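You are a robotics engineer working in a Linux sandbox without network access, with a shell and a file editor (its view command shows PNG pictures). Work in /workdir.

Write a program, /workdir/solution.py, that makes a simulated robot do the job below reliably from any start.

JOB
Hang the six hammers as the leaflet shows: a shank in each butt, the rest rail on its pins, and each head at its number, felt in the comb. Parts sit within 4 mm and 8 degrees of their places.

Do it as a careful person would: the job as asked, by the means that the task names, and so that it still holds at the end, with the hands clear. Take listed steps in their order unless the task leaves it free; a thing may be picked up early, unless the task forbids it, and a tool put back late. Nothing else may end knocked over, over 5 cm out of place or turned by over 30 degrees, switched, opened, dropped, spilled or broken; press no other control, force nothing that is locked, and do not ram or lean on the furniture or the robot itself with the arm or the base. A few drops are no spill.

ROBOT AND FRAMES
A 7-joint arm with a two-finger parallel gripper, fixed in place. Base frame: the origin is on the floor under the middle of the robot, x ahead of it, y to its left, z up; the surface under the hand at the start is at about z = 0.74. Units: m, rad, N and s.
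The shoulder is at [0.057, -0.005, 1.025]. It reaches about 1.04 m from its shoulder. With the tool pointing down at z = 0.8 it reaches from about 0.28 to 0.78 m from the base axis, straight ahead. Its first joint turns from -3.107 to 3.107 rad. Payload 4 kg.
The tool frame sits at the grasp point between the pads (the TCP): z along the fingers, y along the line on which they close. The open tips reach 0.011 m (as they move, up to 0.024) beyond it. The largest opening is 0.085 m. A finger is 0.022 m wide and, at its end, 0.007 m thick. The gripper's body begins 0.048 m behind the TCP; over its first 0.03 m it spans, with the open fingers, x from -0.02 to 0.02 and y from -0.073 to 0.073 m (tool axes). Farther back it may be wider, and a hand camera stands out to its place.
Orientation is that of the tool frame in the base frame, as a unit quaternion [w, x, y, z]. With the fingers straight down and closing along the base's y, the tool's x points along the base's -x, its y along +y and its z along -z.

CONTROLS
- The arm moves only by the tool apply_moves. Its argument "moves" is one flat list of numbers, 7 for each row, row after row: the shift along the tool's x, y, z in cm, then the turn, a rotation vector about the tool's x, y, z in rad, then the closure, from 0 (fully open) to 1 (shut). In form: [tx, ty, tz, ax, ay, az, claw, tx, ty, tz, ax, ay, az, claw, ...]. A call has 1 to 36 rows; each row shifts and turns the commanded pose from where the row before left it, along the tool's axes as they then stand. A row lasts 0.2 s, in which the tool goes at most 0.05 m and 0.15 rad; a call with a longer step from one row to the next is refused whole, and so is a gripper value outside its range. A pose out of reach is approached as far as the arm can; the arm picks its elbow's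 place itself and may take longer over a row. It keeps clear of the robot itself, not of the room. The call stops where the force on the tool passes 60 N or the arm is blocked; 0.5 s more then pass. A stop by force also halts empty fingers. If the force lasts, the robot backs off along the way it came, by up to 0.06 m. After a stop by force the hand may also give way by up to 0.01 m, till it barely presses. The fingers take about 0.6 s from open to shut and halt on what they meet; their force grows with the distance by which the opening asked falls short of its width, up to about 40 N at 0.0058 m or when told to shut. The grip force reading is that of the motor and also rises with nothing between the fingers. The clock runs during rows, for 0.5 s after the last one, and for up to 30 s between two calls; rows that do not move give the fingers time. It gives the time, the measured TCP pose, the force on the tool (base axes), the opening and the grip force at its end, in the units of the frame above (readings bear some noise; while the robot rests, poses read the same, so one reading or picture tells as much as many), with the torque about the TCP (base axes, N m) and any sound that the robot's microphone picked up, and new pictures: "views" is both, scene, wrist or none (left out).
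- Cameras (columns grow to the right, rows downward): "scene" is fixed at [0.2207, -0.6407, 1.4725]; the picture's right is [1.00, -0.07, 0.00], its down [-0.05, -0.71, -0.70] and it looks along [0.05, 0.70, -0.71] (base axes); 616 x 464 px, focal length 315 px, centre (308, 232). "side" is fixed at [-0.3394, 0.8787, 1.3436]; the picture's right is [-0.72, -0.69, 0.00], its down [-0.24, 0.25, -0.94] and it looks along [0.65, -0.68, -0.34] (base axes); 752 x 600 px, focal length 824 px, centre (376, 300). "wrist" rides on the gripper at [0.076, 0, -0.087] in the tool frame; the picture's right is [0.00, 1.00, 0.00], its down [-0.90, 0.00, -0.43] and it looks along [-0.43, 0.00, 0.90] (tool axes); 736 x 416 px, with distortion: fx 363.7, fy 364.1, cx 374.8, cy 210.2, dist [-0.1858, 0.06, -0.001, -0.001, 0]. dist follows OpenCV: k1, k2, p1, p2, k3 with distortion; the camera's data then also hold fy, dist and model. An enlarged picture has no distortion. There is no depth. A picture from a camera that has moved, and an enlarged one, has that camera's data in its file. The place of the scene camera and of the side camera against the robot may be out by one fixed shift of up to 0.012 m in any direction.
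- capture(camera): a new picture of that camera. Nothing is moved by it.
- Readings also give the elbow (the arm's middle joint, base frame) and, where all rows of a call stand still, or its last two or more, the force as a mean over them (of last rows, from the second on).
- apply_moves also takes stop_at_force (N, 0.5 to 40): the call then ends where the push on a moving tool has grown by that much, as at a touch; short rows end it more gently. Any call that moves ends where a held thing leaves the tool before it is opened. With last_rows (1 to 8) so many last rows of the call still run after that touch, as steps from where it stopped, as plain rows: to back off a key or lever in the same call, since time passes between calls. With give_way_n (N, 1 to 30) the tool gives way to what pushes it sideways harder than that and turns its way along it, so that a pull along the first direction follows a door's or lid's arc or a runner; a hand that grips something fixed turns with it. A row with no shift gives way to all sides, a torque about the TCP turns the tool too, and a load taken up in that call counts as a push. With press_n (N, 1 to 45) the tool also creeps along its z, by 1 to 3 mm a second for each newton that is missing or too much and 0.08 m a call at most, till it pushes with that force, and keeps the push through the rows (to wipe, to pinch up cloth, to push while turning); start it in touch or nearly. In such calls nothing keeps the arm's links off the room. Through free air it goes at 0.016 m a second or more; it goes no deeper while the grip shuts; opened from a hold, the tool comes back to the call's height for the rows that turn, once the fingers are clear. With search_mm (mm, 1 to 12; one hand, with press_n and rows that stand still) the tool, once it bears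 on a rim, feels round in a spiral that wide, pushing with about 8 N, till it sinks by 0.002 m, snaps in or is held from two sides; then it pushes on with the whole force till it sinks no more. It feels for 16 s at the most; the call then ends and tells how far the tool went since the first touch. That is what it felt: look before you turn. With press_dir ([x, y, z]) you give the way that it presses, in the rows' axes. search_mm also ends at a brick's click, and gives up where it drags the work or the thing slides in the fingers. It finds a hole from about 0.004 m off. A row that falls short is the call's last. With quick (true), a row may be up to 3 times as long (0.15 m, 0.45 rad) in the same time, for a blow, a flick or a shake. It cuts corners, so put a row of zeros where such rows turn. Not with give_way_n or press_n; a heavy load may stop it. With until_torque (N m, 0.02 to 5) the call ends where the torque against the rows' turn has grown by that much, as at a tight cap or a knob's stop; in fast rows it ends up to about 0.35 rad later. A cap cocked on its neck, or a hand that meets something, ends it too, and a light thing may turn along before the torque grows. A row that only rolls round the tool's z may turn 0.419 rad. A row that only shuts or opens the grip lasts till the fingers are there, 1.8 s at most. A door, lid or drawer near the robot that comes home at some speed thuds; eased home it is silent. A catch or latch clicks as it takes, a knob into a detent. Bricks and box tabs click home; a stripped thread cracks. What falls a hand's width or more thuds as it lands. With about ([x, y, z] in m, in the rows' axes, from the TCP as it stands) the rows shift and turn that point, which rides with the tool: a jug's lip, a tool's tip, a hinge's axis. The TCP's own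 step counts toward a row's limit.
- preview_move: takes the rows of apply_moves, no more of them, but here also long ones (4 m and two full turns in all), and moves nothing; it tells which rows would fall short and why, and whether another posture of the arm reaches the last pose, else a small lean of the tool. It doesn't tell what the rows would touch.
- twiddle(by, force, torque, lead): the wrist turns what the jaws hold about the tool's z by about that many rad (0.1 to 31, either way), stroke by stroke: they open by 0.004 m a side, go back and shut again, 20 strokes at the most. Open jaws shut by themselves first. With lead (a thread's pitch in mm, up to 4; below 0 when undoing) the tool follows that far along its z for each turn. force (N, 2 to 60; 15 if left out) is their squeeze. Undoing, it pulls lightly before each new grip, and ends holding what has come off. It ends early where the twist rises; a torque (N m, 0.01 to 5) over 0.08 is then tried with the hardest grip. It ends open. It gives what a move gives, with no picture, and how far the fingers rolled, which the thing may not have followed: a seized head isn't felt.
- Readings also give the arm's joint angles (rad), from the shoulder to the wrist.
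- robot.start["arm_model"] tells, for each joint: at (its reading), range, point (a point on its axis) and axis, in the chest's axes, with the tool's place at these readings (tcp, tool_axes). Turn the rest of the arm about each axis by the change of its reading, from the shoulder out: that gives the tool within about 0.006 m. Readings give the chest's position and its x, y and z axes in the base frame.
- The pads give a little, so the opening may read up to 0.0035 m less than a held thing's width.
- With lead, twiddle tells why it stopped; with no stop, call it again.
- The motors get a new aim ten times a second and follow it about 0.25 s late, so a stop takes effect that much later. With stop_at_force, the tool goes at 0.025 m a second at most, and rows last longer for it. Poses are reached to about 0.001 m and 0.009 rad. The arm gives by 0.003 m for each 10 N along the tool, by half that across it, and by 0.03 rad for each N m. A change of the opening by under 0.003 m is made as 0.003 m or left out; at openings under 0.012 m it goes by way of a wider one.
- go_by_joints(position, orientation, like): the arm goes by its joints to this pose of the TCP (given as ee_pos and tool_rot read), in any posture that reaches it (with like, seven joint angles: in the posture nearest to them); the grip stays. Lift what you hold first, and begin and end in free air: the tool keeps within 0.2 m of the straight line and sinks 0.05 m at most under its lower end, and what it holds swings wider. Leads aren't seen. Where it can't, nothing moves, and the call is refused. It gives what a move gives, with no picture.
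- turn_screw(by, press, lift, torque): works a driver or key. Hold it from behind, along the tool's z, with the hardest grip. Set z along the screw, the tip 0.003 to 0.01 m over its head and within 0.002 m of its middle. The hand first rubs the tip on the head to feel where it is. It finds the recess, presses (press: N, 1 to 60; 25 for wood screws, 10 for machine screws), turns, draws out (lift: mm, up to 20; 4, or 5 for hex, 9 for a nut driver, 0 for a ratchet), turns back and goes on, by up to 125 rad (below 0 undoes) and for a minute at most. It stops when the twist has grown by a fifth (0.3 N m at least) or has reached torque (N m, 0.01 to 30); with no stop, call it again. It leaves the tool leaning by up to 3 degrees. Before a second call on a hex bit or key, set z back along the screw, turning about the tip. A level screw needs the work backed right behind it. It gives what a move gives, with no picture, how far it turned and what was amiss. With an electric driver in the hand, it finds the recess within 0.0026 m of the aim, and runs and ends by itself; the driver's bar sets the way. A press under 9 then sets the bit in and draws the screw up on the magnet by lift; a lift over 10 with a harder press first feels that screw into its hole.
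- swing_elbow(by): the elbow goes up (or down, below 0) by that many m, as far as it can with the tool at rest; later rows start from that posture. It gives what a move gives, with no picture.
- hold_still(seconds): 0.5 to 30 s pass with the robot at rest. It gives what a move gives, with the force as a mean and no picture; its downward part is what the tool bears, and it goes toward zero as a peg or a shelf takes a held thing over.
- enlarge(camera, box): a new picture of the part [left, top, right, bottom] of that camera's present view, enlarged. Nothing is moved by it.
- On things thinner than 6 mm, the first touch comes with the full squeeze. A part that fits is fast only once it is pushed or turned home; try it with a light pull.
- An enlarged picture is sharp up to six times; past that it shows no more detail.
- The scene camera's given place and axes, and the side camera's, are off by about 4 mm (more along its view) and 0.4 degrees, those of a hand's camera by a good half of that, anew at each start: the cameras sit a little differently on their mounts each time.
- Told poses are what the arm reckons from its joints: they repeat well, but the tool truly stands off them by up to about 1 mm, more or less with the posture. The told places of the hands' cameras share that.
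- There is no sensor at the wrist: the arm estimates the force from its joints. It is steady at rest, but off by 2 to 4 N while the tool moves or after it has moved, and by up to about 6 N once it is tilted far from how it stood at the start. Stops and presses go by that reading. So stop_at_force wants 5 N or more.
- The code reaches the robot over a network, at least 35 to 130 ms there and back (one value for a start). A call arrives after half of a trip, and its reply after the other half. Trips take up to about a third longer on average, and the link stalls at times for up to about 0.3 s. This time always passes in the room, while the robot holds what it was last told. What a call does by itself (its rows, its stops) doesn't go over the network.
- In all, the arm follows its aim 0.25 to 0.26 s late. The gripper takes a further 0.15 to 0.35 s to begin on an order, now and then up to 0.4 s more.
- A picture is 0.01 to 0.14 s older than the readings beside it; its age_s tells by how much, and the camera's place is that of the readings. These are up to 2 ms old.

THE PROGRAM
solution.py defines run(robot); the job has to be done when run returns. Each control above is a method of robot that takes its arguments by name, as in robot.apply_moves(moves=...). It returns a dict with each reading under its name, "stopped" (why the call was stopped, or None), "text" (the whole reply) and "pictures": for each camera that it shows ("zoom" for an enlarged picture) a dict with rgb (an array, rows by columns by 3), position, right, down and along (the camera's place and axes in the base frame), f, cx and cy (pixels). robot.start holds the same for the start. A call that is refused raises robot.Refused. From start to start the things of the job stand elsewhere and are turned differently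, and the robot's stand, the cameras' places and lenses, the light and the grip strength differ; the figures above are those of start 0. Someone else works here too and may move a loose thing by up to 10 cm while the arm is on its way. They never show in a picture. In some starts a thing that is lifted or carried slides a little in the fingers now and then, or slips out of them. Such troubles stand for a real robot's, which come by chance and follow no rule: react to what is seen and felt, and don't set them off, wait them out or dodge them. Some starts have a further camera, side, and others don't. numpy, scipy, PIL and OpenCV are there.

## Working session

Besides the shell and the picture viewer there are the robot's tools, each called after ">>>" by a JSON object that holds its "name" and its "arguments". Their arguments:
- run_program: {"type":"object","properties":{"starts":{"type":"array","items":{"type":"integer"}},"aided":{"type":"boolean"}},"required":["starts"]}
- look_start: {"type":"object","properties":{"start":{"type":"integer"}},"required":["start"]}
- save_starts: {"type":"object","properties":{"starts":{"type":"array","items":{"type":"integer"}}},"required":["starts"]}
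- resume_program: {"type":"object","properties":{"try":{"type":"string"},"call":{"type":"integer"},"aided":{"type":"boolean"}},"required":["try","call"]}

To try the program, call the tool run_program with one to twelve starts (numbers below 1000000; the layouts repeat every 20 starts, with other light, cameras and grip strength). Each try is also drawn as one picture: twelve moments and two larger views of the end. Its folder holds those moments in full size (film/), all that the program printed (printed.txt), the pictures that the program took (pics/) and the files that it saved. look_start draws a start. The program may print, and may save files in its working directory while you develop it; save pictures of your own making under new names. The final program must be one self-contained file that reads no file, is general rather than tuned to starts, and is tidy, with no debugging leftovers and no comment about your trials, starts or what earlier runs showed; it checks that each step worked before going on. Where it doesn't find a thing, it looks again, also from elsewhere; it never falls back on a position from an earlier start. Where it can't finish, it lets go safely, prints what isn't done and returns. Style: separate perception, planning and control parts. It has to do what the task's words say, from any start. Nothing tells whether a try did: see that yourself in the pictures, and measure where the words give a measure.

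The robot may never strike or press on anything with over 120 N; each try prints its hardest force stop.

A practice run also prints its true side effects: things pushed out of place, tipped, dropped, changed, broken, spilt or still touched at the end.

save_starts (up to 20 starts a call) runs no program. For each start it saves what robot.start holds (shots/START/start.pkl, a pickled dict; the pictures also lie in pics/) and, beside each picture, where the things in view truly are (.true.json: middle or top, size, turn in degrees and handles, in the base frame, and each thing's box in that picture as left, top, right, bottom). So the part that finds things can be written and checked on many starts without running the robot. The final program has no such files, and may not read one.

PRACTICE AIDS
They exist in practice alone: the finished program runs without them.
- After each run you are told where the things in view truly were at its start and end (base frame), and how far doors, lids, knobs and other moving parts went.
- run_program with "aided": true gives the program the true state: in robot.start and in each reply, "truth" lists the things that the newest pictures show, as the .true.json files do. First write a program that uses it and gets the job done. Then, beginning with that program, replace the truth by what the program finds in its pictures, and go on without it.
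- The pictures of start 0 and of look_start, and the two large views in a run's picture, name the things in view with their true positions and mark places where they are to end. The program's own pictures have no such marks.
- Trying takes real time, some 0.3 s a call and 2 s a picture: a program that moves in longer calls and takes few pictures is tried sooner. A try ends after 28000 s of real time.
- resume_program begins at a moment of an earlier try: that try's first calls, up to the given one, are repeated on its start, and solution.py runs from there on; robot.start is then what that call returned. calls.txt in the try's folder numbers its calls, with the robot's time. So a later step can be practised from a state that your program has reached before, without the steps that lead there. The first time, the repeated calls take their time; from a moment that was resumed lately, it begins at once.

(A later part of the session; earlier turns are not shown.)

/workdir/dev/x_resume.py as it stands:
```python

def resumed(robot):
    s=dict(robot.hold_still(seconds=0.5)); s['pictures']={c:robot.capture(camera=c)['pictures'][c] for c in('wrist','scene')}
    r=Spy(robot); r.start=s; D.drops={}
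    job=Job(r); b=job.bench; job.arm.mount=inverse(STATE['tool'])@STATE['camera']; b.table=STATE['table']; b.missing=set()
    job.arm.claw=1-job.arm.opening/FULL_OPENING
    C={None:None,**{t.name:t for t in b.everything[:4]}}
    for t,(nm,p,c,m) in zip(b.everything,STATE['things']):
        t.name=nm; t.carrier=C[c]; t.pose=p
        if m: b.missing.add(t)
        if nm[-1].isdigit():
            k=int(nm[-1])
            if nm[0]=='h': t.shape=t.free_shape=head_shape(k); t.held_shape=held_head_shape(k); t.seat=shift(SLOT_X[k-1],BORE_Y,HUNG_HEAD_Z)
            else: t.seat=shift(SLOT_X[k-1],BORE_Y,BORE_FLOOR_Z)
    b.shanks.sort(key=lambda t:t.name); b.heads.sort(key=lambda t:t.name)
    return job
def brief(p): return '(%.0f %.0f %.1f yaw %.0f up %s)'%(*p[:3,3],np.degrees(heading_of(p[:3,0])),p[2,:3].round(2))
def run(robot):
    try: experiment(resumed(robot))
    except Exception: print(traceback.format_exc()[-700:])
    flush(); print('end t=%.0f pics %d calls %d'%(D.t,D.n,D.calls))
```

```bash
cd /workdir; cat src/e_control.py src/z_debug.py dev/build.sh; tail -150 runs/027_start306/calls.txt | cut -c1-110 | head -150
```

```text
# ======================================================================================
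# Control
# ======================================================================================

FAST, BRISK, SLOW, CREEP = 45.0, 20.0, 5.0, 2.0  # mm in each row of 0.2 s
TOUCH, LIGHT_TOUCH = 12.0, 8.0  # N


class Setback(Exception):
    """A step did not work out; it may be tried again."""


class Lost(Setback):
    """The part at hand is not where it should be."""


class DeadEnd(Setback):
    """The part at hand is out of sight or out of reach; trying again will not help."""


class Arm:
    """Moves the hand, works the gripper and takes wrist pictures."""

    def __init__(self, robot):
        self.robot = robot
        self.hand = Thing("hand", None)
        self.held, self.claw, self.grip_width = None, 0.0, 0.0
        self._note(robot.start)
        self.mount = inverse(self.pose) @ told_camera(robot.start["pictures"]["wrist"])

    @property
    def pose(self):
        return self.hand.pose

    def _note(self, reply):
        w, x, y, z = reply["tool_rot"]
        self.hand.pose = pose(1000 * np.array(reply["ee_pos"]),
                              Rotation.from_quat([x, y, z, w]).as_rotvec())
        self.opening = float(np.clip(1000 * reply["opening"], 0, FULL_OPENING))
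        self.hand.shape = gripper_shape(round(self.opening))
        self.joints, self.elbow = reply["joint angles"], 1000 * np.array(reply["elbow"])

    def _send(self, rows, **options):
        """Run the rows; False if the robot cut them short."""
        for first in range(0, len(rows), 36):
            moves = [float(value) for row in rows[first:first + 36] for value in (*row, self.claw)]
            reply = self.robot.apply_moves(moves=moves, views="none", **options)
            self._note(reply)
            if self.held is not None and self.opening < self.grip_width - 3:
                raise Lost(f"{self.release(None).name} slipped out of the fingers")
            if reply["stopped"]:
                return False
        return True

    def follow(self, poses, guard=None):
        """Pass through closely spaced poses; with guard (N), only until something is touched."""
        steps = [inverse(a) @ b for a, b in zip([self.pose, *poses], poses)]
        rows = [(*step[:3, 3] / 10, *rotvec_of(step)) for step in steps] + [(0,) * 6]
        return self._send(rows, **({} if guard is None else {"stop_at_force": guard}))

    def move(self, goal, step=BRISK, guard=None, pivot=ORIGIN):
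        return self.follow(between(self.pose, goal, pivot, step), guard)

    def nudge(self, offset, step=SLOW, guard=None):
        return self.move(shift(*offset) @ self.pose, step, guard)

    def settle(self, goal, step=SLOW, guard=None, tolerance=0.65):
        """Move to a near goal and work off the error that the joints leave; False if the
        hand does not get there."""
        free = self.move(goal, step, guard)
        for _ in range(4):
            error = goal[:3, 3] - self.pose[:3, 3]
            if not free or max(length(error[:2]), abs(error[2]) / 2) < tolerance:
                break
            free = self.nudge(0.7 * error, SLOW, guard)
        return free and length(goal[:3, 3] - self.pose[:3, 3]) < 4

    def outline(self):
        """Points of the hand, and of what it holds should that slip, in the tool frame."""
        points = hand_points(np.eye(4), self.opening)
        if self.held is None:
            return points
        held = mapped(self.held.local, self.held.shape.edges[:, :3])
        return np.vstack([points, held, held + self.held.play.sag * Z])

    def _cross_over(self, goal, pivot):
        """Rise to the safe height and go to above the goal; False if the arm gets tangled."""
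        outline = self.outline()
        up, over = raised(self.pose, outline), raised(goal, outline)
        twist = feasible_twist(self.pose, goal, self.joints[6])
        twist += wrapped(twist_between(up, over) - twist)
        path = between(self.pose, up, pivot, FAST) + between(up, over, pivot, FAST, twist)
        if not self.follow(path):
            raise Setback("the arm was stopped on its way")
        return (max(abs(self.joints[2]), abs(self.joints[4])) < 2.2
                and elbow_swing(self.pose, self.elbow) < 1.0
                and length(rotvec_of(inverse(self.pose) @ over)) < 0.2)

    def _untangle(self, pivot):
        """Unwind joints that have turned against each other, in a pose that this hardly shifts."""
        goal = neutral(self.pose)
        self._cross_over(goal, pivot)
        self._note(self.robot.swing_elbow(by=0.4))
        x, y, z, w = Rotation.from_matrix(goal[:3, :3]).as_quat()
        like = [heading_of(wrist_offset(goal)), 0, 0, 2.1, 0, 0.15, heading_of(forearm(goal))]
        with contextlib.suppress(self.robot.Refused):
            self._note(self.robot.go_by_joints(position=list(goal[:3, 3] / 1000),
                                               orientation=[w, x, y, z], like=like))

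    def travel(self, goal):
        """Go to a pose in free air by way of the safe height."""
        pivot = ORIGIN if self.held is None else self.held.local[:3, 3]
        if not self._cross_over(goal, pivot):
            self._untangle(pivot)
            self._cross_over(goal, pivot)
        for step in (FAST, BRISK):
            error = inverse(self.pose) @ goal
            if length(error[:3, 3]) > 3 or length(rotvec_of(error)) > 0.02:
                if not self.move(goal, step, pivot=pivot):
                    raise Setback("the arm was stopped on its way")

    def open(self, width):
        self.claw = max(0.0, 1 - width / FULL_OPENING)
        self._send([(0,) * 6] * 2)

    def close(self):
        self.claw = 1.0
        self._send([(0,) * 6] * 2)

    def take(self, part):
        part.hand_to(self.hand, held=True)
        self.held, self.grip_width = part, self.opening

    def release(self, carrier):
        part, self.held = self.held, None
        part.hand_to(carrier)
        return part

    def _picture(self, name, camera, points, margin):
        if points is None:
            return self.robot.capture(camera=name)["pictures"][name]
        whole = View(self.robot.start["pictures"][name], camera)
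        pixels = whole.project(points).clip(0, whole.size)
        low, high = pixels.min(0) - margin, pixels.max(0) + margin
        half = whole.size / 2 * np.clip(((high - low) / whole.size).max(), 1 / 6, 1)
        centre = ((low + high) / 2).clip(half, whole.size - half)
        box = [float(value) for value in (*(centre - half), *(centre + half))]
        return self.robot.enlarge(camera=name, box=box)["pictures"]["zoom"]

    def look(self, points=None, margin=40):
        """A wrist picture: the whole of it, or enlarged to frame the points."""
        camera = self.pose @ self.mount
        return View(self._picture("wrist", camera, points, margin), camera, [self.hand])

    def look_from_aside(self, points):
        """A picture of the scene camera, enlarged to frame the points."""
        camera = told_camera(self.robot.start["pictures"]["scene"])
        picture = self._picture("scene", camera, points, 5)
        return View(picture, camera, hand_at(self.pose, self.opening), slack=0.3)

    def calibrate(self):
        """Find how the camera truly sits against the fingers."""
        pads = Thing("pads", pads_shape(self.opening), self.pose)
        view = self.look(pads.points(), margin=12)
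        view.blockers = []
        seen, share = fit([pads], [view], [], (1.8, 1.8, 1.8, 0.002, 0.002, 0.002), tolerance=0.08)
        if share > GOOD_FIT:
            self.mount = inverse(seen) @ view.camera
        return share > GOOD_FIT


# ---------------- development only
import pickle, traceback, os
np.set_printoptions(precision=1, suppress=True, linewidth=200)
class D: log=open('log.txt','w'); n=0; view=None; fits=[]; job=None; t=0; calls=0
def L(*a): print(*a,file=D.log,flush=True)
def flush():
    if D.view is None: return
    v=D.view; im=np.ascontiguousarray(v.rgb[...,::-1])
    for k,px in enumerate(D.fits):
        for u in px: cv2.circle(im,tuple(int(round(c*16)) for c in u),14,[(255,0,255),(0,255,0),(255,255,0),(0,0,255)][k%4],-1,cv2.LINE_AA,4)
    cv2.imwrite('o%03d.jpg'%D.n,im[::-1,::-1],[1,88]); D.view=None; D.fits=[]
_look=Arm.look; _vi=View.__init__
def vi(s,p,*a,**k): _vi(s,p,*a,**k); s.rgb=p['rgb']; s.pic=p
View.__init__=vi
def look(s,*a,**k):
    flush(); v=_look(s,*a,**k); D.n+=1; D.view=v; b=D.job.bench
    L('PIC',D.n,'f=%d'%v.focal[0],'t=%.0f'%D.t,'call',D.calls)
    pic=dict(v.pic); pic['rgb']=cv2.imencode('.png',v.rgb)[1]
    pickle.dump(dict(pic=pic,camera=v.camera,tool=s.pose,opening=s.opening,table=b.table,things=[(t.name,t.pose,t.carrier.name if t.carrier else None,t in b.missing) for t in b.everything]),open('v%03d.pkl'%D.n,'wb'))
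    pickle.dump(D.truth,open('t%03d.pkl'%D.n,'wb'))
    return v
Arm.look=look
_la=Arm.look_from_aside
def la(s,*a):
    v=_la(s,*a); p=dict(v.pic); p['rgb']=cv2.imencode('.png',p['rgb'])[1]; pickle.dump(p,open('s%03d.pkl'%D.n,'wb')); return v
Arm.look_from_aside=la
_fit=fit; D.quiet=0
def note(things,w,q,views,scenery,axes,tag='fit'):
    t=things[0]; a=t.pose if axes is None else axes; d=inverse(a)@w@inverse(t.pose)@a
    L('   %s %-6s q=%.2f'%(tag,t.name.rjust(6)[-6:] if t.name[:5]!='shank' or 'stand' in t.name else 'shank ',q),d[:3,3],np.degrees(rotvec_of(d)),len(views) if views[0].slack==0 else 'aside')
    if q>.25 and D.view in views: D.fits.append(Outline([x.at(w@inverse(t.pose)@x.pose) for x in things],D.view,[x for x in scenery if x not in things]).pixels)
def fit(things,views,scenery,doubt,axes=None,*a,**k):
    w,q=_fit(things,views,scenery,doubt,axes,*a,**k)
    if not D.quiet: note(things,w,q,views,scenery,axes)
    return w,q
_mh=Bench.measure_hold
def mh(s,part,views):
    D.quiet=1; old=part.at(part.pose); _mh(s,part,views); q=_fit([part],views,s.besides(part),(.01,.01,.01,1e-4,1e-4,1e-4),None,.15)[1]; D.quiet=0; note([old],part.pose,q,views,s.besides(part),None,'hold'); true_est(part); return q
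Bench.measure_hold=mh
def true_est(p):
    c=mapped(p.pose,{'s':(0,0,52.5),'h':(0,26.5,0),'t':(0,2,0)}[p.name[0]]); key={'s':'hammer shank','h':'felt hammer head','t':'hammer rest rail'}[p.name[0]]
    T=[t for t in D.truth if t['name']==key]
    if T:
        t=min(T,key=lambda t:length(1000*np.array(t['centre'])-c)); L('   TRUE-est',(1000*np.array(t['centre'])-c)@p.pose[:3,:3],'tilt',t['tilt'],'est %.1f'%np.degrees(angle_between(p.pose[:3,2],Z)))
def traced(cls,name):
    f=getattr(cls,name)
    def g(s,*a,**k):
        L('==',name,*[x if isinstance(x,(int,float,str)) else getattr(x,'name','') for x in a])
        try: return f(s,*a,**k)
        except Setback as e:
            if not hasattr(e,'told'): e.told=1; L('!! SETBACK',e); print('t=%.0f pic %d call %d setback: %s'%(D.t,D.n,D.calls,e))
            raise
    setattr(cls,name,g)
for _c in(Handler,Job):
  for _n in list(vars(_c)):
    if _n.startswith(('fetch','place','find','shift','let_go','read','search','lay','put','inspect','check_')): traced(_c,_n)
D.truth=[]
_fl=Bench.fit_loose
def fl(s,part,guess,views,colours):
    D.quiet=1; w,q=_fl(s,part,guess,views,colours); D.quiet=0; 
    if q>.36: note([part.at(guess)],w,q,views,s.besides(part),None,'loose'); L('     colour %.2f at'%colours.score_at(w),(w@part.shape.spine)[:3,3],'tilt %.0f'%np.degrees(angle_between(w[:3,2],Z)))
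    return w,q
Bench.fit_loose=fl
_pd=Bench.pin_down
def pd(s,part,views):
    r=_pd(s,part,views); L('   PINNED',r); true_est(part); return r
Bench.pin_down=pd
_ji=Job.__init__
def ji(s,r): D.job=s; _ji(s,r)
Job.__init__=ji
class Spy:
    def __init__(s,r): s.r=r; s.start=r.start; s.Refused=r.Refused
    def __getattr__(s,n):
        f=getattr(s.r,n)
        def g(**k):
            out=f(**k); D.calls+=1; D.t=out.get('time_s',D.t)
            if out.get('truth') and n in('capture','enlarge'):
                D.truth=out['truth']+[t for t in D.truth if k['camera']=='scene' and t not in out['truth']]
            if 'ee_pos' in out and n not in('capture','enlarge'):
                a=D.job.arm; q=out['tool_rot']; p=pose(1000*np.array(out['ee_pos']),Rotation.from_quat([*q[1:],q[0]]).as_rotvec()); ex=''
                if a.held is not None:
                    h=inverse(D.job.bench.jig.pose)@p@a.held.local; ex='held@jig %s %s'%(h[:3,3],np.degrees(rotvec_of(h)))
                snd={x:y for x,y in out.items() if 'sound' in x and y}
                L('  mv' if n=='apply_moves' else '  '+n,len(k.get('moves',()))//7,'g' if 'stop_at_force' in k else ' ',p[:3,3],'F',np.array(out['ft_force']),'op %.1f'%(out['opening']*1e3),'S%.0f e%.1f q %s'%(stretch(p),elbow_swing(p,1000*np.array(out['elbow'])),' '.join('%.2f'%x for x in out['joint angles'])),ex,(out['stopped'] or '')[:40],snd or '')
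            return out
        return g
_run=run
def run(robot):
    try: _run(Spy(robot))
    except Exception: print(traceback.format_exc()[-500:]); L(traceback.format_exc())
    flush(); print('end t=%.0f pics %d calls %d'%(D.t,D.n,D.calls))

DROPS=[]
def arm_drops(robot):
    rnd=np.random.default_rng(int(robot.start['pictures']['scene']['rgb'].sum())%100000)
    D.drops={('the rail' if k=='rail' else '%s %d'%(k,rnd.integers(1,7))):rnd.uniform(0,1) for k in DROPS}
    print('drops',{k:round(v,2) for k,v in D.drops.items()})
_fo=Arm.follow
def fo(s,poses,guard=None):
    if s.held is not None and s.held.name in D.drops and guard is None and len(poses)>4:
        k=int(D.drops.pop(s.held.name)*len(poses))
        _fo(s,poses[:k],None); L('DROP',s.held.name,s.held.spine[:3,3]); s.open(s.opening+10); s._send([(0,)*6]*4); s.close()
    return _fo(s,poses,guard)
Arm.follow=fo
_run2=run
def run(robot): arm_drops(robot); _run2(robot)
#!/bin/bash
cd /workdir
if [ "$1" = final ]; then cat src/[a-y]_*.py > solution.py; else cat src/[a-z]_*.py > solution.py; fi
python -m py_compile solution.py && wc -l solution.py
187 276.6 s apply_moves
188 276.6 s enlarge
189 279.1 s apply_moves
190 286.9 s apply_moves
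191 288.2 s apply_moves
192 288.4 s enlarge
193 289.5 s apply_moves
194 291.9 s apply_moves
195 292.9 s apply_moves
196 294.3 s apply_moves
197 296.4 s apply_moves
198 304.2 s apply_moves
199 304.3 s capture
200 304.5 s enlarge
201 305.7 s apply_moves
202 305.8 s capture
203 306.0 s enlarge
204 307.2 s apply_moves
205 307.4 s capture
206 307.6 s enlarge
207 315.0 s apply_moves
208 316.6 s apply_moves
209 318.2 s apply_moves
210 319.2 s apply_moves
211 321.4 s apply_moves
212 323.4 s apply_moves
213 325.8 s apply_moves
214 327.6 s apply_moves
215 329.5 s apply_moves
216 333.4 s apply_moves
217 333.4 s capture
218 333.6 s enlarge
219 333.9 s enlarge
220 334.1 s enlarge
221 336.4 s apply_moves
222 336.5 s capture
223 344.5 s apply_moves
224 347.5 s apply_moves
225 347.6 s capture
226 350.0 s apply_moves
227 350.1 s capture
228 362.1 s apply_moves
229 364.2 s apply_moves
230 364.3 s enlarge
231 366.6 s apply_moves
232 366.7 s enlarge
233 368.5 s apply_moves
234 368.6 s enlarge
235 370.9 s apply_moves
236 378.1 s apply_moves
237 379.5 s apply_moves
238 379.6 s enlarge
239 380.6 s apply_moves
240 383.0 s apply_moves
241 384.0 s apply_moves
242 385.6 s apply_moves
243 387.3 s apply_moves
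244 389.1 s apply_moves
245 390.9 s apply_moves
246 394.8 s apply_moves
247 394.9 s capture
248 395.0 s enlarge
249 395.4 s enlarge
250 395.6 s enlarge
251 403.7 s apply_moves
252 405.9 s apply_moves
253 406.1 s capture
254 408.6 s apply_moves
255 408.7 s capture
256 411.0 s apply_moves
257 411.1 s capture
258 416.9 s apply_moves
259 417.0 s enlarge
260 425.0 s apply_moves
261 428.0 s apply_moves
262 428.1 s enlarge
263 430.3 s apply_moves
264 430.4 s enlarge
265 432.6 s apply_moves
266 436.6 s apply_moves
267 437.9 s apply_moves
268 438.0 s enlarge
269 439.1 s apply_moves
270 440.1 s apply_moves
271 442.5 s apply_moves
272 443.5 s apply_moves
273 444.9 s apply_moves
274 446.9 s apply_moves
275 451.5 s apply_moves
276 451.6 s capture
277 451.8 s enlarge
278 453.0 s apply_moves
279 453.1 s capture
280 453.2 s enlarge
281 454.5 s apply_moves
282 454.6 s capture
283 454.7 s enlarge
284 458.8 s apply_moves
285 460.4 s apply_moves
286 461.8 s apply_moves
287 464.2 s apply_moves
288 465.6 s apply_moves
289 468.0 s apply_moves
290 469.8 s apply_moves
291 471.8 s apply_moves
292 475.6 s apply_moves
293 475.7 s capture
294 475.8 s enlarge
295 476.5 s enlarge
296 476.6 s enlarge
297 484.6 s apply_moves
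298 486.9 s apply_moves
299 486.9 s capture
300 489.4 s apply_moves
301 489.5 s capture
302 491.6 s apply_moves
303 491.7 s capture
304 497.5 s apply_moves
305 497.9 s enlarge
306 505.7 s apply_moves
307 508.9 s apply_moves
308 509.0 s enlarge
309 511.3 s apply_moves
310 511.4 s enlarge
311 513.4 s apply_moves
312 517.4 s apply_moves
313 518.9 s apply_moves
314 519.0 s enlarge
315 520.1 s apply_moves
316 522.5 s apply_moves
317 523.5 s apply_moves
318 524.9 s apply_moves
319 526.8 s apply_moves
320 531.5 s apply_moves
321 531.6 s capture
322 531.7 s enlarge
323 532.9 s apply_moves
324 533.0 s capture
325 533.2 s enlarge
326 537.2 s apply_moves
327 538.8 s apply_moves
328 540.4 s apply_moves
329 541.4 s apply_moves
330 542.4 s apply_moves
331 543.4 s apply_moves
332 544.4 s apply_moves
333 546.8 s apply_moves
334 548.2 s apply_moves
335 550.4 s apply_moves
336 552.2 s apply_moves
```

View /workdir/runs/027_start306/film.png

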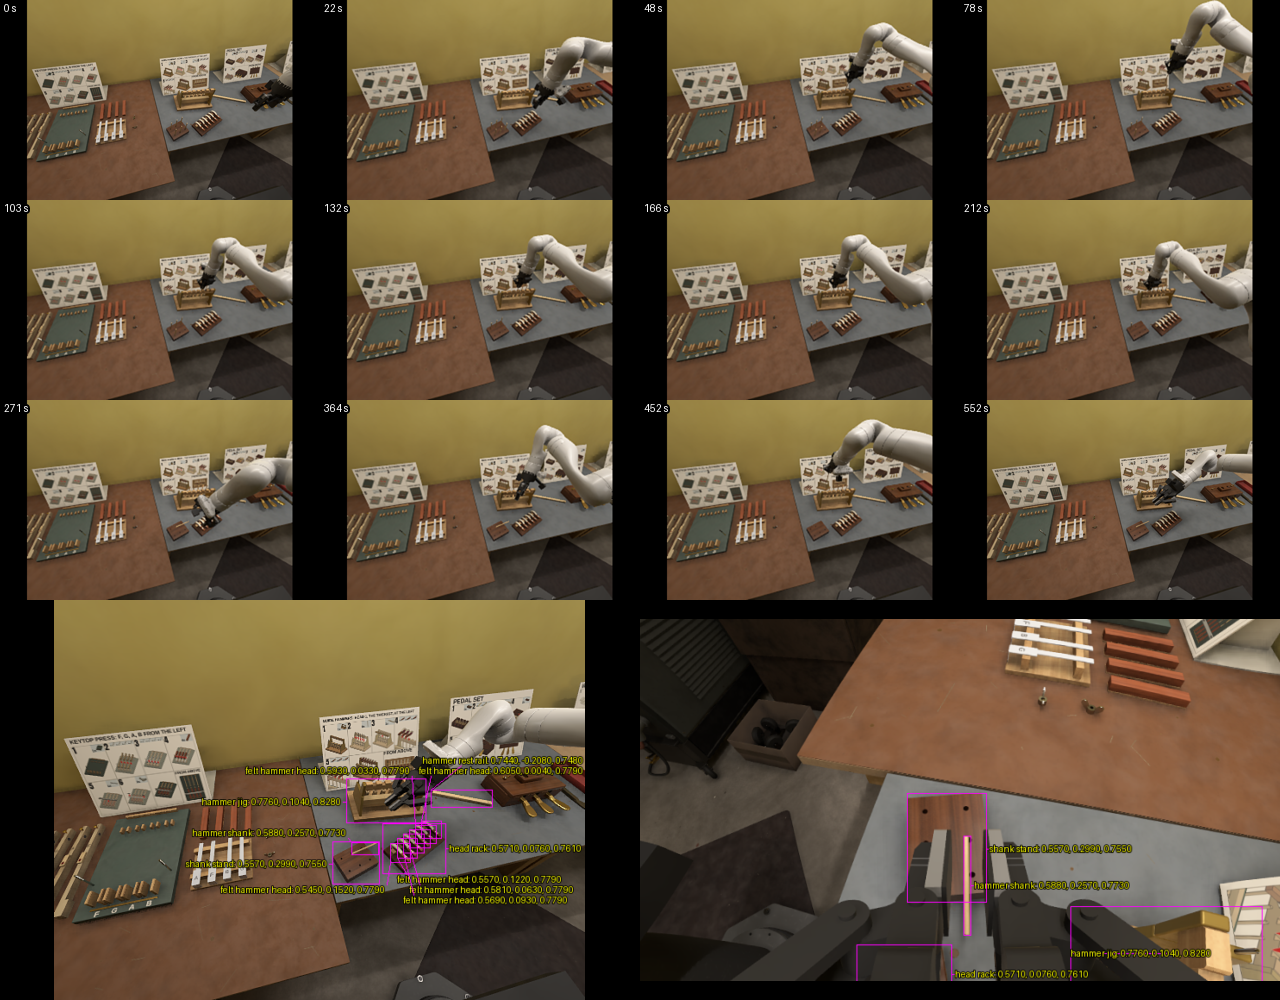

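```bash
cd /workdir; cp -r src src_v27; dev/build.sh; cat src/d_plan.py
```

```text
2160 solution.py

# ======================================================================================
# Planning
# ======================================================================================

SHOULDER = np.array([60.0, 0.0, 1025.0])
UPPER_ARM, FOREARM, WRIST_TO_TOOL = 420.8, 314.4, 309.5
LEAST_REACH, EASY_REACH, FULL_REACH = 280.0, 708.0, 730.0
GREATEST_LEAN = 63 * DEGREE
SAFE_HEIGHT = 200.0  # over the table, for the lowest point of the hand and what it holds
WRIST = wrist_shape()

# Fingers down, closing along x, with the camera on the -y side.
HAND_DOWN = turn(unit(X - Y), np.pi)

RAIL_GRIP_X = 99.0

# The tool's pose in a part's frame, the width between the shut pads, and the open gap.
Grip = collections.namedtuple("Grip", "tool width opening")

# A line across a part on which the pads can close, and how far below it they are to reach.
Handle = collections.namedtuple("Handle", "point across width bite")
SHANK_HANDLES = [Handle(z * Z, X, 2 * SHANK_RADIUS, 2.3) for z in (96, 74, 52, 30, 9)]
HEAD_HANDLES = [Handle(HEAD_MIDDLE_Y * Y, Y, FELT_TIP_Y - TAIL_END_Y, 4.7),
                Handle(6 * Y, X, 2 * TAIL_HALF, 4.7), Handle(6 * Y, Z, 2 * TAIL_HALF, 4.7),
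                Handle(48 * Y, X, 2 * TAIL_HALF, 4.7)]
RAIL_HANDLES = [Handle(x * X + RAIL_MIDDLE_Y * Y, across, width, 6.0)
                for x in (-RAIL_GRIP_X, RAIL_GRIP_X, 0, -50, 50)
                for across, width in ((Y, RAIL_WIDTH), (Z, 2 * RAIL_HALF))]


# ---- The arm -------------------------------------------------------------------------

def wrist_offset(tool):
    return tool[:3, 3] - WRIST_TO_TOOL * tool[:3, 2] - SHOULDER


def stretch(tool):
    """The distance from shoulder to wrist that a tool pose asks for."""
    return length(wrist_offset(tool))


def lean_of(tool):
    return np.arccos(np.clip(-tool[2, 2], -1, 1))


def forearm(tool):
    """The direction of the forearm in the tool frame, with the elbow up."""
    span, outward = min(stretch(tool), FULL_REACH), unit(wrist_offset(tool))
    along = (UPPER_ARM ** 2 - FOREARM ** 2 + span ** 2) / (2 * span)
    rise = np.sqrt(max(UPPER_ARM ** 2 - along ** 2, 0))
    return unit((span - along) * outward - rise * unit(Z - outward[2] * outward)) @ tool[:3, :3]


def strain_of(tools):
    """The cost of tool poses for the arm: a long reach, or a wrist nearly straight or folded."""
    spans = [stretch(tool) for tool in tools]
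    if not LEAST_REACH < min(spans) <= max(spans) <= FULL_REACH:
        return np.inf
    if max(lean_of(tool) for tool in tools) > GREATEST_LEAN:
        return np.inf
    bends = [abs(np.arccos(forearm(tool)[2]) / DEGREE - 62) for tool in tools]
    excess = max(0.0, max(spans) - EASY_REACH, LEAST_REACH + 45 - min(spans))
    return 0.5 * excess + 0.4 * max(0.0, max(bends) - 45)


def elbow_swing(tool, elbow):
    """How far the elbow is swung aside from its highest place."""
    outward = unit(wrist_offset(tool))
    return angle_between(np.cross(outward, elbow - SHOULDER), np.cross(outward, Z))


def neutral(tool):
    """A tool pose near this one at which the upper arm is upright and the wrist almost straight."""
    facing = turn(Z, np.clip(heading_of(wrist_offset(tool)), -0.5, 0.5))
    wrist = SHOULDER + UPPER_ARM * Z + mapped(facing @ turn(Y, 0.55), FOREARM * X)
    goal = shift(*wrist) @ facing @ turn(Y, 0.7 + np.pi / 2) @ shift(z=WRIST_TO_TOOL)
    return goal @ turn(Z, twist_between(goal, tool))


def twist_between(start, goal):
    """The part of the turn from one tool pose to another that is a roll about the fingers."""
    _, _, z, w = Rotation.from_matrix(start[:3, :3].T @ goal[:3, :3]).as_quat()
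    return wrapped(2 * np.arctan2(z, w))


def feasible_twist(start, goal, last_joint):
    """The roll to the goal, the long way round if the last joint would else meet its stop."""
    twist = twist_between(start, goal)
    expected = last_joint + wrapped(heading_of(forearm(start)) - last_joint) - twist
    expected += wrapped(heading_of(forearm(goal)) - expected)
    slack = 0.3 if stretch(goal) < 640 else 0.04
    return twist + 2 * np.pi * np.sign(expected) * (abs(expected) > np.pi + slack)


# ---- Waypoints -----------------------------------------------------------------------

def between(start, goal, pivot, step, twist=None):
    """Tool poses from start to goal, on which the pivot (tool frame) moves in a straight line."""
    short = twist_between(start, goal)
    twist = short if twist is None else twist
    swing = rotvec_of(inverse(start) @ goal @ turn(Z, -short))
    first, last = mapped(start, pivot), mapped(goal, pivot)
    angle = np.hypot(length(swing), twist)
    count = int(max((length(last - first) + angle * length(pivot)) / step, angle / 0.14)) + 1
    poses = []
    for part in np.arange(1, count + 1) / count:
        turned = start @ pose(rotvec=part * swing) @ turn(Z, part * twist)
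        poses.append(shift(*(first + part * (last - first) - mapped(turned, pivot))) @ turned)
    return poses


def leaned(tool, about, axis=None, reach=EASY_REACH + 8):
    """The tool pose, leant toward the robot about a point as little as brings it in reach."""
    axis = unit(np.cross(Z, about - SHOULDER)) if axis is None else axis
    if stretch(tool) <= reach:
        return tool
    options = [turn(axis, angle * DEGREE, about) @ tool
               for angle in sorted(range(-60, 61), key=abs)]
    return min(options, key=lambda option: max(stretch(option), reach))


def raised(tool, outline):
    """The tool pose at which the outline (points in the tool frame) is at a safe height."""
    points = mapped(tool, outline)
    lift = shift(z=max(0.0, TABLE_Z + SAFE_HEIGHT - points[:, 2].min()))
    return leaned(lift @ tool, mapped(lift, points[points[:, 2].argmin()]))


def backed(tool, distance):
    """The tool pose drawn upward in the plane of the pads."""
    across = tool[:3, 1]
    return shift(*distance * unit(Z - across * across[2])) @ tool


def viewpoint(target, distance, mount, heading, tilt=ORIGIN):
    """A tool pose from which the camera sees the target, clear of the fingers."""
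    tool = turn(Z, heading - np.pi / 2) @ pose(rotvec=tilt) @ HAND_DOWN
    sight = tool[:3, :3] @ unit(Z - 0.3 * X)
    tool = shift(*(target - distance * sight - mapped(tool, mount[:3, 3]))) @ tool
    return leaned(tool, target)


# ---- Grips ---------------------------------------------------------------------------

def hand_at(tool, opening):
    return [Thing("gripper", gripper_shape(round(opening)), tool), Thing("wrist", WRIST, tool)]


def hand_points(tool, opening):
    return np.vstack([part.points() for part in hand_at(tool, opening)])


def clearance(tool, opening, scenery):
    """The least distance of the hand from the scenery; it may come right down to the table."""
    hand, points = hand_at(tool, opening), hand_points(tool, opening)
    low, high = points.min(0) - 15, points.max(0) + 15
    gaps = [points[:, 2].min() - TABLE_Z + 4]
    for thing in scenery:
        near = thing.points()
        near = near[((near > low) & (near < high)).all(1)]
        if len(near):
            level = points[points[:, 2] < near[:, 2].max() + 15]
            gaps.append(thing.distance_to(level).min(initial=15))
            gaps += [part.distance_to(near).min() for part in hand]
    return min(gaps)


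def all_clear(tools, opening, scenery, margin):
    return all(clearance(tool, opening, scenery) > margin for tool in tools)


def can_approach(tool, opening, scenery):
    return all_clear([backed(tool, way) for way in (0, 20, 50)], opening, scenery, -1)


def cheapest(options, cost, acceptable):
    """The option of least finite cost among the acceptable ones, or None."""
    options = list(options)
    ranked = sorted((cost(option), index) for index, option in enumerate(options))
    return next((options[index] for price, index in ranked
                 if np.isfinite(price) and acceptable(options[index])), None)


def way_out(part, scenery):
    """The least shift aside after which a loose part can be lifted straight up."""
    def free(aside):
        path = np.vstack([np.linspace(aside / 4, aside, 4) + 4 * Z,
                          aside + lattice(0, 0, range(9, 160, 5))])
        points = (part.points()[::3, None] + path).reshape(-1, 3)
        return all(thing.distance_to(points).min() > 0 for thing in scenery)

    shifts = [mapped(turn(Z, angle * DEGREE), way * X)
              for way, angle in lattice((15, 30, 45), range(0, 360, 30))]
    return next(filter(free, [ORIGIN, *shifts]), ORIGIN)


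def pinch(point, pitch, depth):
    """A tool pose from above that puts the tool's axis, depth along it, at the point.

    With a positive pitch (degrees) the hand leans to the camera's side.
    """
    return shift(*point) @ turn(X, pitch * DEGREE) @ HAND_DOWN @ shift(z=-depth)


def corner_grip(where, handle, lean, side=1):
    """A grip from above on a part at any pose, by the lowest corners of the leaning pads."""
    across = side * handle.across
    up = unit(where[2, :3] - across * (across @ where[2, :3]))
    frame = np.eye(4)
    frame[:3] = np.column_stack([across, np.cross(up, across), up, handle.point - handle.bite * up])
    tool = frame @ pinch(ORIGIN, lean, fingertip_depth(handle.width))
    return Grip(tool @ shift(-np.sign(lean) * PAD_HALF_WIDTH), handle.width,
                min(handle.width + 14, FULL_OPENING))


def plan_standing_shank(standing, seat, scenery):
    """A shank's pose, turned about its axis to suit the hand, its grip and its seat; or None."""
    def grip(pitch):
        return Grip(pinch((0, 0, 85), pitch, 9), 2 * SHANK_RADIUS, 19)

    def tools(pitch):
        return [shift(z=lift) @ seat @ grip(pitch).tool for lift in (0, 22)]

    pitch = cheapest(range(-30, 46, 2), lambda pitch: abs(pitch) + strain_of(tools(pitch)),
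                     lambda pitch: all_clear(tools(pitch), 16, scenery, 1))
    if pitch is None:
        return None
    bearing = heading_of(standing[:3, 3] - SHOULDER) - heading_of(seat[:3, 3] - SHOULDER)
    spin = heading_of(seat[:3, 0]) + bearing - heading_of(standing[:3, 0])
    return standing @ turn(Z, spin), grip(pitch), seat


def spun_level(shank_pose):
    """The pose of a shank that does not stand, spun till its x axis is level and y points down."""
    return shank_pose @ turn(Z, heading_of(shank_pose[2, :2]) + np.pi / 2)


def plan_fallen_shank(lying, seat, scenery):
    """The same for a shank that has fallen over: the hand leans at the table and at the butt."""
    ends = [spun_level(lying), spun_level(lying @ turn(Y, np.pi, SHANK_LENGTH / 2 * Z))]
    takes = [(where, corner_grip(where, SHANK_HANDLES[0], lean))
             for where in ends for lean in range(-55, 1, 5)]
    takes = [(where, grip) for where, grip in takes
             if can_approach(where @ grip.tool, grip.opening, scenery)]

    def tools(option):
        where, grip, turned = option
        return [where @ grip.tool, turned @ grip.tool, shift(z=22) @ turned @ grip.tool]

    def cost(option):
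        return strain_of(tools(option)) + max(map(lean_of, tools(option))) / DEGREE

    options = [(*take, seat @ turn(Z, spin * DEGREE))
               for take in takes for spin in range(0, 360, 15)]
    return cheapest(options, cost, lambda option: all_clear(tools(option)[1:], 16, scenery, 3))


def plan_head(lying, seat, scenery):
    """The least pitched grip that takes a head from where it is to its seat, or None."""
    def grip(option):
        pitch, lift = option
        return Grip(pinch((0, 2, lift), pitch, 9), 2 * TAIL_HALF, 19)

    def tools(option):
        return [where @ grip(option).tool for where in (lying, seat, shift(z=12) @ seat)]

    option = cheapest(itertools.product(range(-30, 46, 2), (0, 3, 6, 9)),
                      lambda option: abs(option[0]) + 10 * option[1] + strain_of(tools(option)),
                      lambda option: all_clear(tools(option), 18, scenery, 1))
    return None if option is None else grip(option)


def rail_grip(end, pitch):
    """A grip toward one end of the rail, with the camera on the side of that end."""
    height = 2 - RAIL_HALF + PAD_HALF_WIDTH * np.sin(pitch * DEGREE)
    tips = pose((end * RAIL_GRIP_X, RAIL_MIDDLE_Y, height), Z * end * np.pi / 2)
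    return Grip(tips @ pinch(ORIGIN, pitch, fingertip_depth(RAIL_WIDTH)), RAIL_WIDTH, 36)


def plan_rail(lying, seat, scenery):
    """The rail's grip, and where to let go of it on the pins (in the seat's frame); or None."""
    def plan(option):
        end, pitch, roll = option
        return rail_grip(end, pitch), shift(z=7) @ turn(X, roll * DEGREE)

    def cost(option):
        grip, release = plan(option)
        tools = [shift(z=25) @ lying @ grip.tool, shift(z=16) @ seat @ release @ grip.tool]
        nearness = length(mapped(seat, grip.tool[:3, 3])[:2]) / 50
        return abs(option[1] - 15) / 5 + 2 * abs(option[2]) + nearness + strain_of(tools)

    def acceptable(option):
        grip, release = plan(option)
        return (clearance(lying @ grip.tool, grip.opening, scenery) > 2
                and clearance(seat @ release @ grip.tool, 27, scenery) > 1)

    options = itertools.product((-1, 1), range(0, 41, 5), range(-8, 9, 2))
    option = cheapest(options, cost, acceptable)
    return None if option is None else plan(option)


# ---- Laying a part down anew ---------------------------------------------------------

def table_places():
    """Frames all over the near part of the table."""
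    return [pose((x, y, TABLE_Z), Z * yaw * DEGREE)
            for x, y, yaw in lattice(range(380, 741, 40), range(-400, 401, 40), range(0, 360, 30))]


def ways_to_lay(part, handles, rolls, headroom, scenery):
    """Grips on a part, each with its price and the part's pose when it is let go, rolled from
    upright, over a surface that leaves the hand this much headroom below it."""
    for handle, lean, side in itertools.product(handles, (-55, -45, -30, -15, 0, 45, 55), (-1, 1)):
        grip = corner_grip(part.pose, handle, lean, side)
        take = part.pose @ grip.tool
        price = strain_of([take, backed(take, 30)])
        price += length(handle.point - part.shape.spine[:3, 3]) / 20
        if not (np.isfinite(price) and can_approach(take, grip.opening, scenery)):
            continue
        for roll in rolls:
            rest = turn(X, roll * DEGREE) @ inverse(part.shape.spine)
            rest = shift(z=-part.at(rest).points()[:, 2].min() - 1) @ rest
            fall = max(0.0, -hand_points(rest @ grip.tool, grip.opening)[:, 2].min() - headroom)
            slant = max(lean_of(take), lean_of(rest @ grip.tool))
            if slant < GREATEST_LEAN and fall < 14:
                yield price + 2 * abs(roll) + 8 * slant + fall, grip, shift(z=fall) @ rest


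def plan_shift(part, handles, rolls, places, scenery, has_room, usable=lambda place: True):
    """A grip, and the tool pose at which to let go, that lay a part on one of the places,
    rolled from upright by as few degrees as can be; or None."""
    headroom = places[0][2, 3] - TABLE_Z - 0.5
    ways = sorted(ways_to_lay(part, handles, rolls, headroom, scenery), key=lambda way: way[0])

    def cost(option):
        (price, grip, rest), place = option
        tool = place @ rest @ grip.tool
        return (price + length(place[:2, 3] - part.spine[:2, 3]) / 30
                + 2 * angle_between(place[:3, 0], part.spine[:3, 0])
                + strain_of([tool, backed(tool, 30)]))

    def acceptable(option):
        (_, grip, rest), place = option
        tool = place @ rest @ grip.tool
        return (has_room(part.at(place @ rest).points(), hand_points(tool, grip.opening))
                and can_approach(tool, grip.opening, scenery) and usable(place))

    for way in ways[:24]:
        if option := cheapest([(way, place) for place in places], cost, acceptable):
            (_, grip, rest), place = option
            return grip, place @ rest @ grip.tool
    return None


def plan_rail_shift(rail, seat, stand, scenery, has_room):
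    """For a rail that lies against something, or where its right end is too far, or on its side.

    It is tipped upright on top of the empty stand, where the lower finger has room.
    """
    def usable(place):
        return plan_rail(place @ shift(z=RAIL_HALF), seat, scenery) is not None

    final = min((rail_grip(end, 15).tool for end in (-1, 1)), key=lambda tool: stretch(seat @ tool))
    places = [place for place in table_places()
              if stretch(shift(z=60) @ place @ final) < EASY_REACH]
    tops = [stand.pose @ pose(STAND_TOP_Z * Z, Z * yaw * DEGREE) for yaw in range(0, 360, 15)]
    return (plan_shift(rail, RAIL_HANDLES, (0,), places, scenery, has_room, usable)
            or plan_shift(rail, RAIL_HANDLES[:4], (-29, 29), tops, scenery, lambda *points: True)
            or plan_shift(rail, RAIL_HANDLES, (-90, 90), places, scenery, has_room, usable))


def plan_head_shift(head, scenery, has_room):
    """For a fallen head: taken end to end, it can be rolled by a quarter turn at a time."""
    def usable(place):
        lying = place @ shift(z=TAIL_HALF) @ inverse(head.shape.spine)
        tools = [lying @ corner_grip(lying, HEAD_HANDLES[0], lean).tool for lean in (-45, 45)]
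        return all(has_room(head.at(lying).points(), hand_points(tool, FULL_OPENING))
                   and can_approach(tool, FULL_OPENING, scenery) for tool in tools)

    places = [place for place in table_places() if length(place[:2, 3]) < 660
              and angle_between(place[:2, 0], place[:2, 3]) < 35 * DEGREE]
    return (plan_shift(head, HEAD_HANDLES, (0,), places, scenery, has_room)
            or plan_shift(head, HEAD_HANDLES, (-90, 90, 180), places, scenery, has_room, usable))


def plan_shank_shift(shank, seat, scenery, has_room):
    """For a fallen shank that leaves the hand no room at either end."""
    rest = shift(z=SHANK_RADIUS) @ inverse(shank.shape.spine)
    places = [place for place in table_places() if length(place[:2, 3]) < 660]
    return plan_shift(shank, SHANK_HANDLES, (0,), places, scenery, has_room,
                      lambda place: plan_fallen_shank(place @ rest, seat, scenery) is not None)
```

>>> {"name": "run_program", "arguments": {"starts": [306], "aided": true}}

```text
start 306: the program ran to its end; ended at 678 s after 410 calls; force stops 0; side effects: none; picture: runs/028_start306/film.png
truly, at the start (base frame, m): hammer jig middle [0.776, 0.104, 0.828], turned 84.0 degrees; hammer shank middle [0.523, 0.331, 0.802], turned -73.0 degrees; felt hammer head middle [0.557, 0.122, 0.779], turned -68.0 degrees; hammer shank middle [0.568, 0.345, 0.802], turned -73.0 degrees; felt hammer head middle [0.605, 0.004, 0.779], turned -68.0 degrees; hammer shank middle [0.534, 0.293, 0.802], turned -73.0 degrees; felt hammer head middle [0.581, 0.063, 0.779], turned -68.0 degrees; hammer shank middle [0.58, 0.307, 0.802], turned -73.0 degrees; felt hammer head middle [0.545, 0.152, 0.779], turned -68.0 degrees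; hammer shank middle [0.546, 0.255, 0.802], turned -73.0 degrees; felt hammer head middle [0.593, 0.033, 0.779], turned -68.0 degrees; hammer shank middle [0.592, 0.269, 0.802], turned -73.0 degrees; felt hammer head middle [0.569, 0.093, 0.779], turned -68.0 degrees; hammer rest rail middle [0.744, -0.208, 0.748], turned -118.0 degrees; head rack middle [0.571, 0.076, 0.761], turned -68.0 degrees
truly, at the end (base frame, m): hammer jig middle [0.776, 0.104, 0.828], turned 84.0 degrees; hammer shank middle [0.779, 0.088, 0.866], turned -103.0 degrees; felt hammer head middle [0.746, 0.027, 0.917], turned 84.0 degrees; hammer shank middle [0.788, 0.184, 0.866], turned -92.0 degrees; felt hammer head middle [0.75, 0.059, 0.917], turned 84.0 degrees; hammer shank middle [0.776, 0.056, 0.866], turned -101.0 degrees; felt hammer head middle [0.753, 0.091, 0.917], turned 84.0 degrees; hammer shank middle [0.785, 0.152, 0.866], turned -91.0 degrees; felt hammer head middle [0.756, 0.123, 0.917], turned 84.0 degrees; hammer shank middle [0.772, 0.024, 0.866], turned -99.0 degrees; felt hammer head middle [0.759, 0.155, 0.917], turned 84.0 degrees; hammer shank middle [0.782, 0.12, 0.866], turned -89.0 degrees; felt hammer head middle [0.762, 0.187, 0.917], turned 84.0 degrees; hammer rest rail middle [0.795, 0.102, 0.866], turned 84.0 degrees; leaflet middle [0.99, 0.105, 0.873], turned -91.0 degrees; head rack middle [0.572, 0.075, 0.761], turned -68.0 degrees
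drops {}
end t=678 pics 95 calls 410
```

```bash
cd /workdir; ls runs/027_start306/pics | grep png | tr '\n' ' '; sed -n 95,190p runs/027_start306/calls.txt | awk '{printf "%s:%s:%s ", $1,$2,substr($4,1,3)}'; cat dev/mkres.py dev/om.py dev/lib.py
```

```text
000_scene.png 000_side.png 000_wrist.png 002_zoom.png 010_wrist.png 011_zoom.png 012_zoom.png 014_zoom.png 015_zoom.png 019_zoom.png 024_zoom.png 033_wrist.png 034_zoom.png 035_zoom.png 038_zoom.png 039_zoom.png 041_zoom.png 042_zoom.png 047_zoom.png 048_zoom.png 053_zoom.png 070_wrist.png 071_zoom.png 072_zoom.png 074_zoom.png 075_zoom.png 079_zoom.png 080_zoom.png 085_zoom.png 086_zoom.png 091_zoom.png 100_wrist.png 101_zoom.png 102_zoom.png 104_zoom.png 105_zoom.png 108_zoom.png 109_zoom.png 114_zoom.png 115_zoom.png 119_zoom.png 127_wrist.png 128_zoom.png 130_zoom.png 132_zoom.png 133_zoom.png 136_zoom.png 137_zoom.png 141_zoom.png 142_zoom.png 148_zoom.png 149_zoom.png 154_zoom.png 155_zoom.png 160_zoom.png 169_wrist.png 170_zoom.png 171_zoom.png 173_zoom.png 174_zoom.png 176_zoom.png 177_zoom.png 179_zoom.png 180_zoom.png 185_zoom.png 186_zoom.png 190_zoom.png 202_wrist.png 203_zoom.png 204_zoom.png 205_zoom.png 208_wrist.png 211_wrist.png 213_wrist.png 215_zoom.png 219_zoom.png 221_zoom.png 226_zoom.png 234_wrist.png 235_zoom.png 237_wrist.png 238_zoom.png 240_wrist.png 241_zoom.png 253_wrist.png 254_zoom.png 255_zoom.png 256_zoom.png 258_wrist.png 262_wrist.png 264_wrist.png 268_zoom.png 270_zoom.png 272_zoom.png 276_zoom.png 286_wrist.png 287_zoom.png 288_zoom.png 289_zoom.png 293_wrist.png 295_wrist.png 297_wrist.png 299_zoom.png 303_zoom.png 305_zoom.png 309_zoom.png 318_wrist.png 319_zoom.png 321_wrist.png 322_zoom.png 324_wrist.png 325_zoom.png 336_wrist.png 337_zoom.png 338_zoom.png 339_zoom.png 342_wrist.png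 344_wrist.png 346_wrist.png 348_zoom.png 352_zoom.png 354_zoom.png 358_zoom.png 365_wrist.png 366_zoom.png 369_wrist.png 370_zoom.png 95:144.0:app 96:145.2:app 97:145.4:enl 98:146.5:app 99:149.3:app 100:150.3:app 101:151.7:app 102:153.7:app 103:156.7:app 104:156.8:cap 105:157.6:enl 106:157.8:enl 107:160.4:app 108:160.5:enl 109:160.8:enl 110:163.2:app 111:164.2:app 112:164.3:enl 113:164.6:enl 114:166.2:app 115:167.2:app 116:167.3:enl 117:167.6:enl 118:169.2:app 119:170.2:app 120:171.2:app 121:172.2:app 122:173.2:app 123:173.3:enl 124:173.5:enl 125:177.7:app 126:179.1:app 127:181.7:app 128:181.8:enl 129:182.1:enl 130:184.0:app 131:186.6:app 132:187.8:app 133:187.9:enl 134:189.0:app 135:190.1:app 136:193.0:app 137:194.0:app 138:195.4:app 139:197.4:app 140:200.4:app 141:200.5:cap 142:200.8:enl 143:201.1:enl 144:203.6:app 145:203.8:enl 146:204.0:enl 147:206.3:app 148:206.4:enl 149:206.7:enl 150:208.1:app 151:208.2:enl 152:208.4:enl 153:212.5:app 154:213.9:app 155:216.5:app 156:216.6:enl 157:216.8:enl 158:218.1:app 159:220.9:app 160:222.1:app 161:222.2:enl 162:223.3:app 163:226.3:app 164:227.3:app 165:228.9:app 166:230.9:app 167:232.3:app 168:233.5:app 169:235.3:app 170:240.7:app 171:240.8:cap 172:240.9:enl 173:241.2:enl 174:241.4:enl 175:249.5:app 176:251.5:app 177:251.6:cap 178:253.9:app 179:254.1:cap 180:256.1:app 181:256.3:cap 182:263.1:app 183:263.2:enl 184:271.2:app 185:274.2:app 186:274.3:enl 187:276.6:app 188:276.6:enl 189:279.1:app 190:286.9:app # mkres.py RUN PIC experiment.py
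import sys,glob,pickle,re
d=glob.glob('/workdir/runs/'+sys.argv[1])[-1]; n=int(sys.argv[2]); v=pickle.load(open('%s/v%03d.pkl'%(d,n),'rb')); del v['pic']
src=''.join(open(f).read() for f in sorted(glob.glob('/workdir/src/[a-z]_*.py')))
open('/workdir/solution.py','w').write(src+'\nSTATE=pickle.loads(%r)\n'%pickle.dumps(v)+open('/workdir/dev/x_resume.py').read()+open(sys.argv[3]).read())
print(d, re.search(r'^PIC %d .*'%n,open(d+'/log.txt').read(),re.M).group(0))
import sys,cv2,numpy as np,glob
# om.py run cols scale n n n
run=sorted(glob.glob('/workdir/runs/'+sys.argv[1]))[-1]; cols=int(sys.argv[2]); sc=float(sys.argv[3]); ims=[]
for n in sys.argv[4:]:
    im=cv2.resize(cv2.imread('%s/o%03d.jpg'%(run,int(n))),None,fx=sc,fy=sc,interpolation=cv2.INTER_AREA); cv2.putText(im,n,(3,16),0,.6,(0,255,255),2); ims.append(im)
while len(ims)%cols: ims.append(ims[0]*0)
cv2.imwrite('/tmp/a.png',np.vstack([np.hstack(ims[i:i+cols]) for i in range(0,len(ims),cols)]))
import pickle, json, glob, time, sys
for _f in sorted(glob.glob('/workdir/src/[a-y]_*.py')): exec(compile(open(_f).read(), _f, 'exec'))
np.set_printoptions(precision=2, suppress=True, linewidth=170)
def tool_of(v):
    q=v['tool_rot']; return pose(1000*np.array(v['ee_pos']), Rotation.from_quat([*q[1:],q[0]]).as_rotvec())
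def load(f, corr=np.eye(4)):
    v=pickle.load(open(f,'rb')); t=tool_of(v)
    w=View(v, told_camera(v)@corr, [Thing('hand',gripper_shape(round(v['opening']*1000)),t)]); w.tool=t; w.rgb=v['rgb']; w.opening=v['opening']*1000
    return w
def truth(i):
    T={}
    for c in ('scene','wrist','side'):
        for t in json.load(open(f'/workdir/shots/{i}/pics/000_{c}.true.json'))['things']: T[t['name']]=t
    return T
def brief(p): return '(%.1f %.1f %.1f yaw %.1f tilt %.1f)'%(*p[:3,3],np.degrees(heading_of(p[:3,0])),np.degrees(angle_between(p[:3,2],Z)))
def overlay(view, things, scenery=(), k=1):
    im=np.ascontiguousarray(view.image.clip(0,255).astype(np.uint8)[...,::-1]); im=cv2.resize(im,None,fx=k,fy=k)
    o=Outline(things,view,[s for s in scenery if s not in things])
    for u in o.pixels: cv2.circle(im,tuple(int(round((c+.5)*k*16-8)) for c in u),16,(255,0,255),-1,cv2.LINE_AA,4)
    return im[::-1,::-1]
def grid(ims,cols,out='/tmp/a.png'):
    ims=list(ims)
    while len(ims)%cols: ims.append(ims[0]*0)
    cv2.imwrite(out,np.vstack([np.hstack(ims[i:i+cols]) for i in range(0,len(ims),cols)]))
def true_bench(i):
    T=truth(i); b=Bench(); b.missing=set()
    for th,n in((b.jig,'hammer jig'),(b.stand,'shank stand'),(b.rack,'head rack'),(b.rail,'hammer rest rail')):
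        t=T.get(n) or dict(centre=[-1,0,0],yaw=0); th.pose=pose((1000*t['centre'][0],1000*t['centre'][1],TABLE_Z+8*(th is b.rail)),Z*t['yaw']*DEGREE)
    return b
def dec(p):
    p=dict(p); p['rgb']=cv2.imdecode(p['rgb'],1); return p
def state(run,n):
    d=glob.glob('/workdir/runs/'+run)[-1]; v=pickle.load(open('%s/v%03d.pkl'%(d,n),'rb')); b=Bench(); b.missing=set(); b.table=v['table']
    hand=Thing('hand',gripper_shape(round(v['opening'])),v['tool']); held=None; C={'hand':hand,None:None,**{t.name:t for t in b.everything[:4]}}
    for t,(nm,p,c,m) in zip(b.everything,v['things']):
        t.name=nm; t.carrier=C[c]; t.pose=p
        if nm.startswith('head ') and nm[-1].isdigit(): t.shape=t.free_shape=head_shape(int(nm[-1]))
        if c=='hand': held=t
        if m: b.missing.add(t)
    w=View(dec(v['pic']),v['camera'],[hand]); s=None
    import os
    if os.path.exists('%s/s%03d.pkl'%(d,n)):
        p=dec(pickle.load(open('%s/s%03d.pkl'%(d,n),'rb'))); s=View(p,told_camera(p),[hand,Thing("wrist",WRIST,v["tool"])],0.3)
    T=pickle.load(open('%s/t%03d.pkl'%(d,n),'rb')) if os.path.exists('%s/t%03d.pkl'%(d,n)) else []
    return b,hand,held,w,s,T
```

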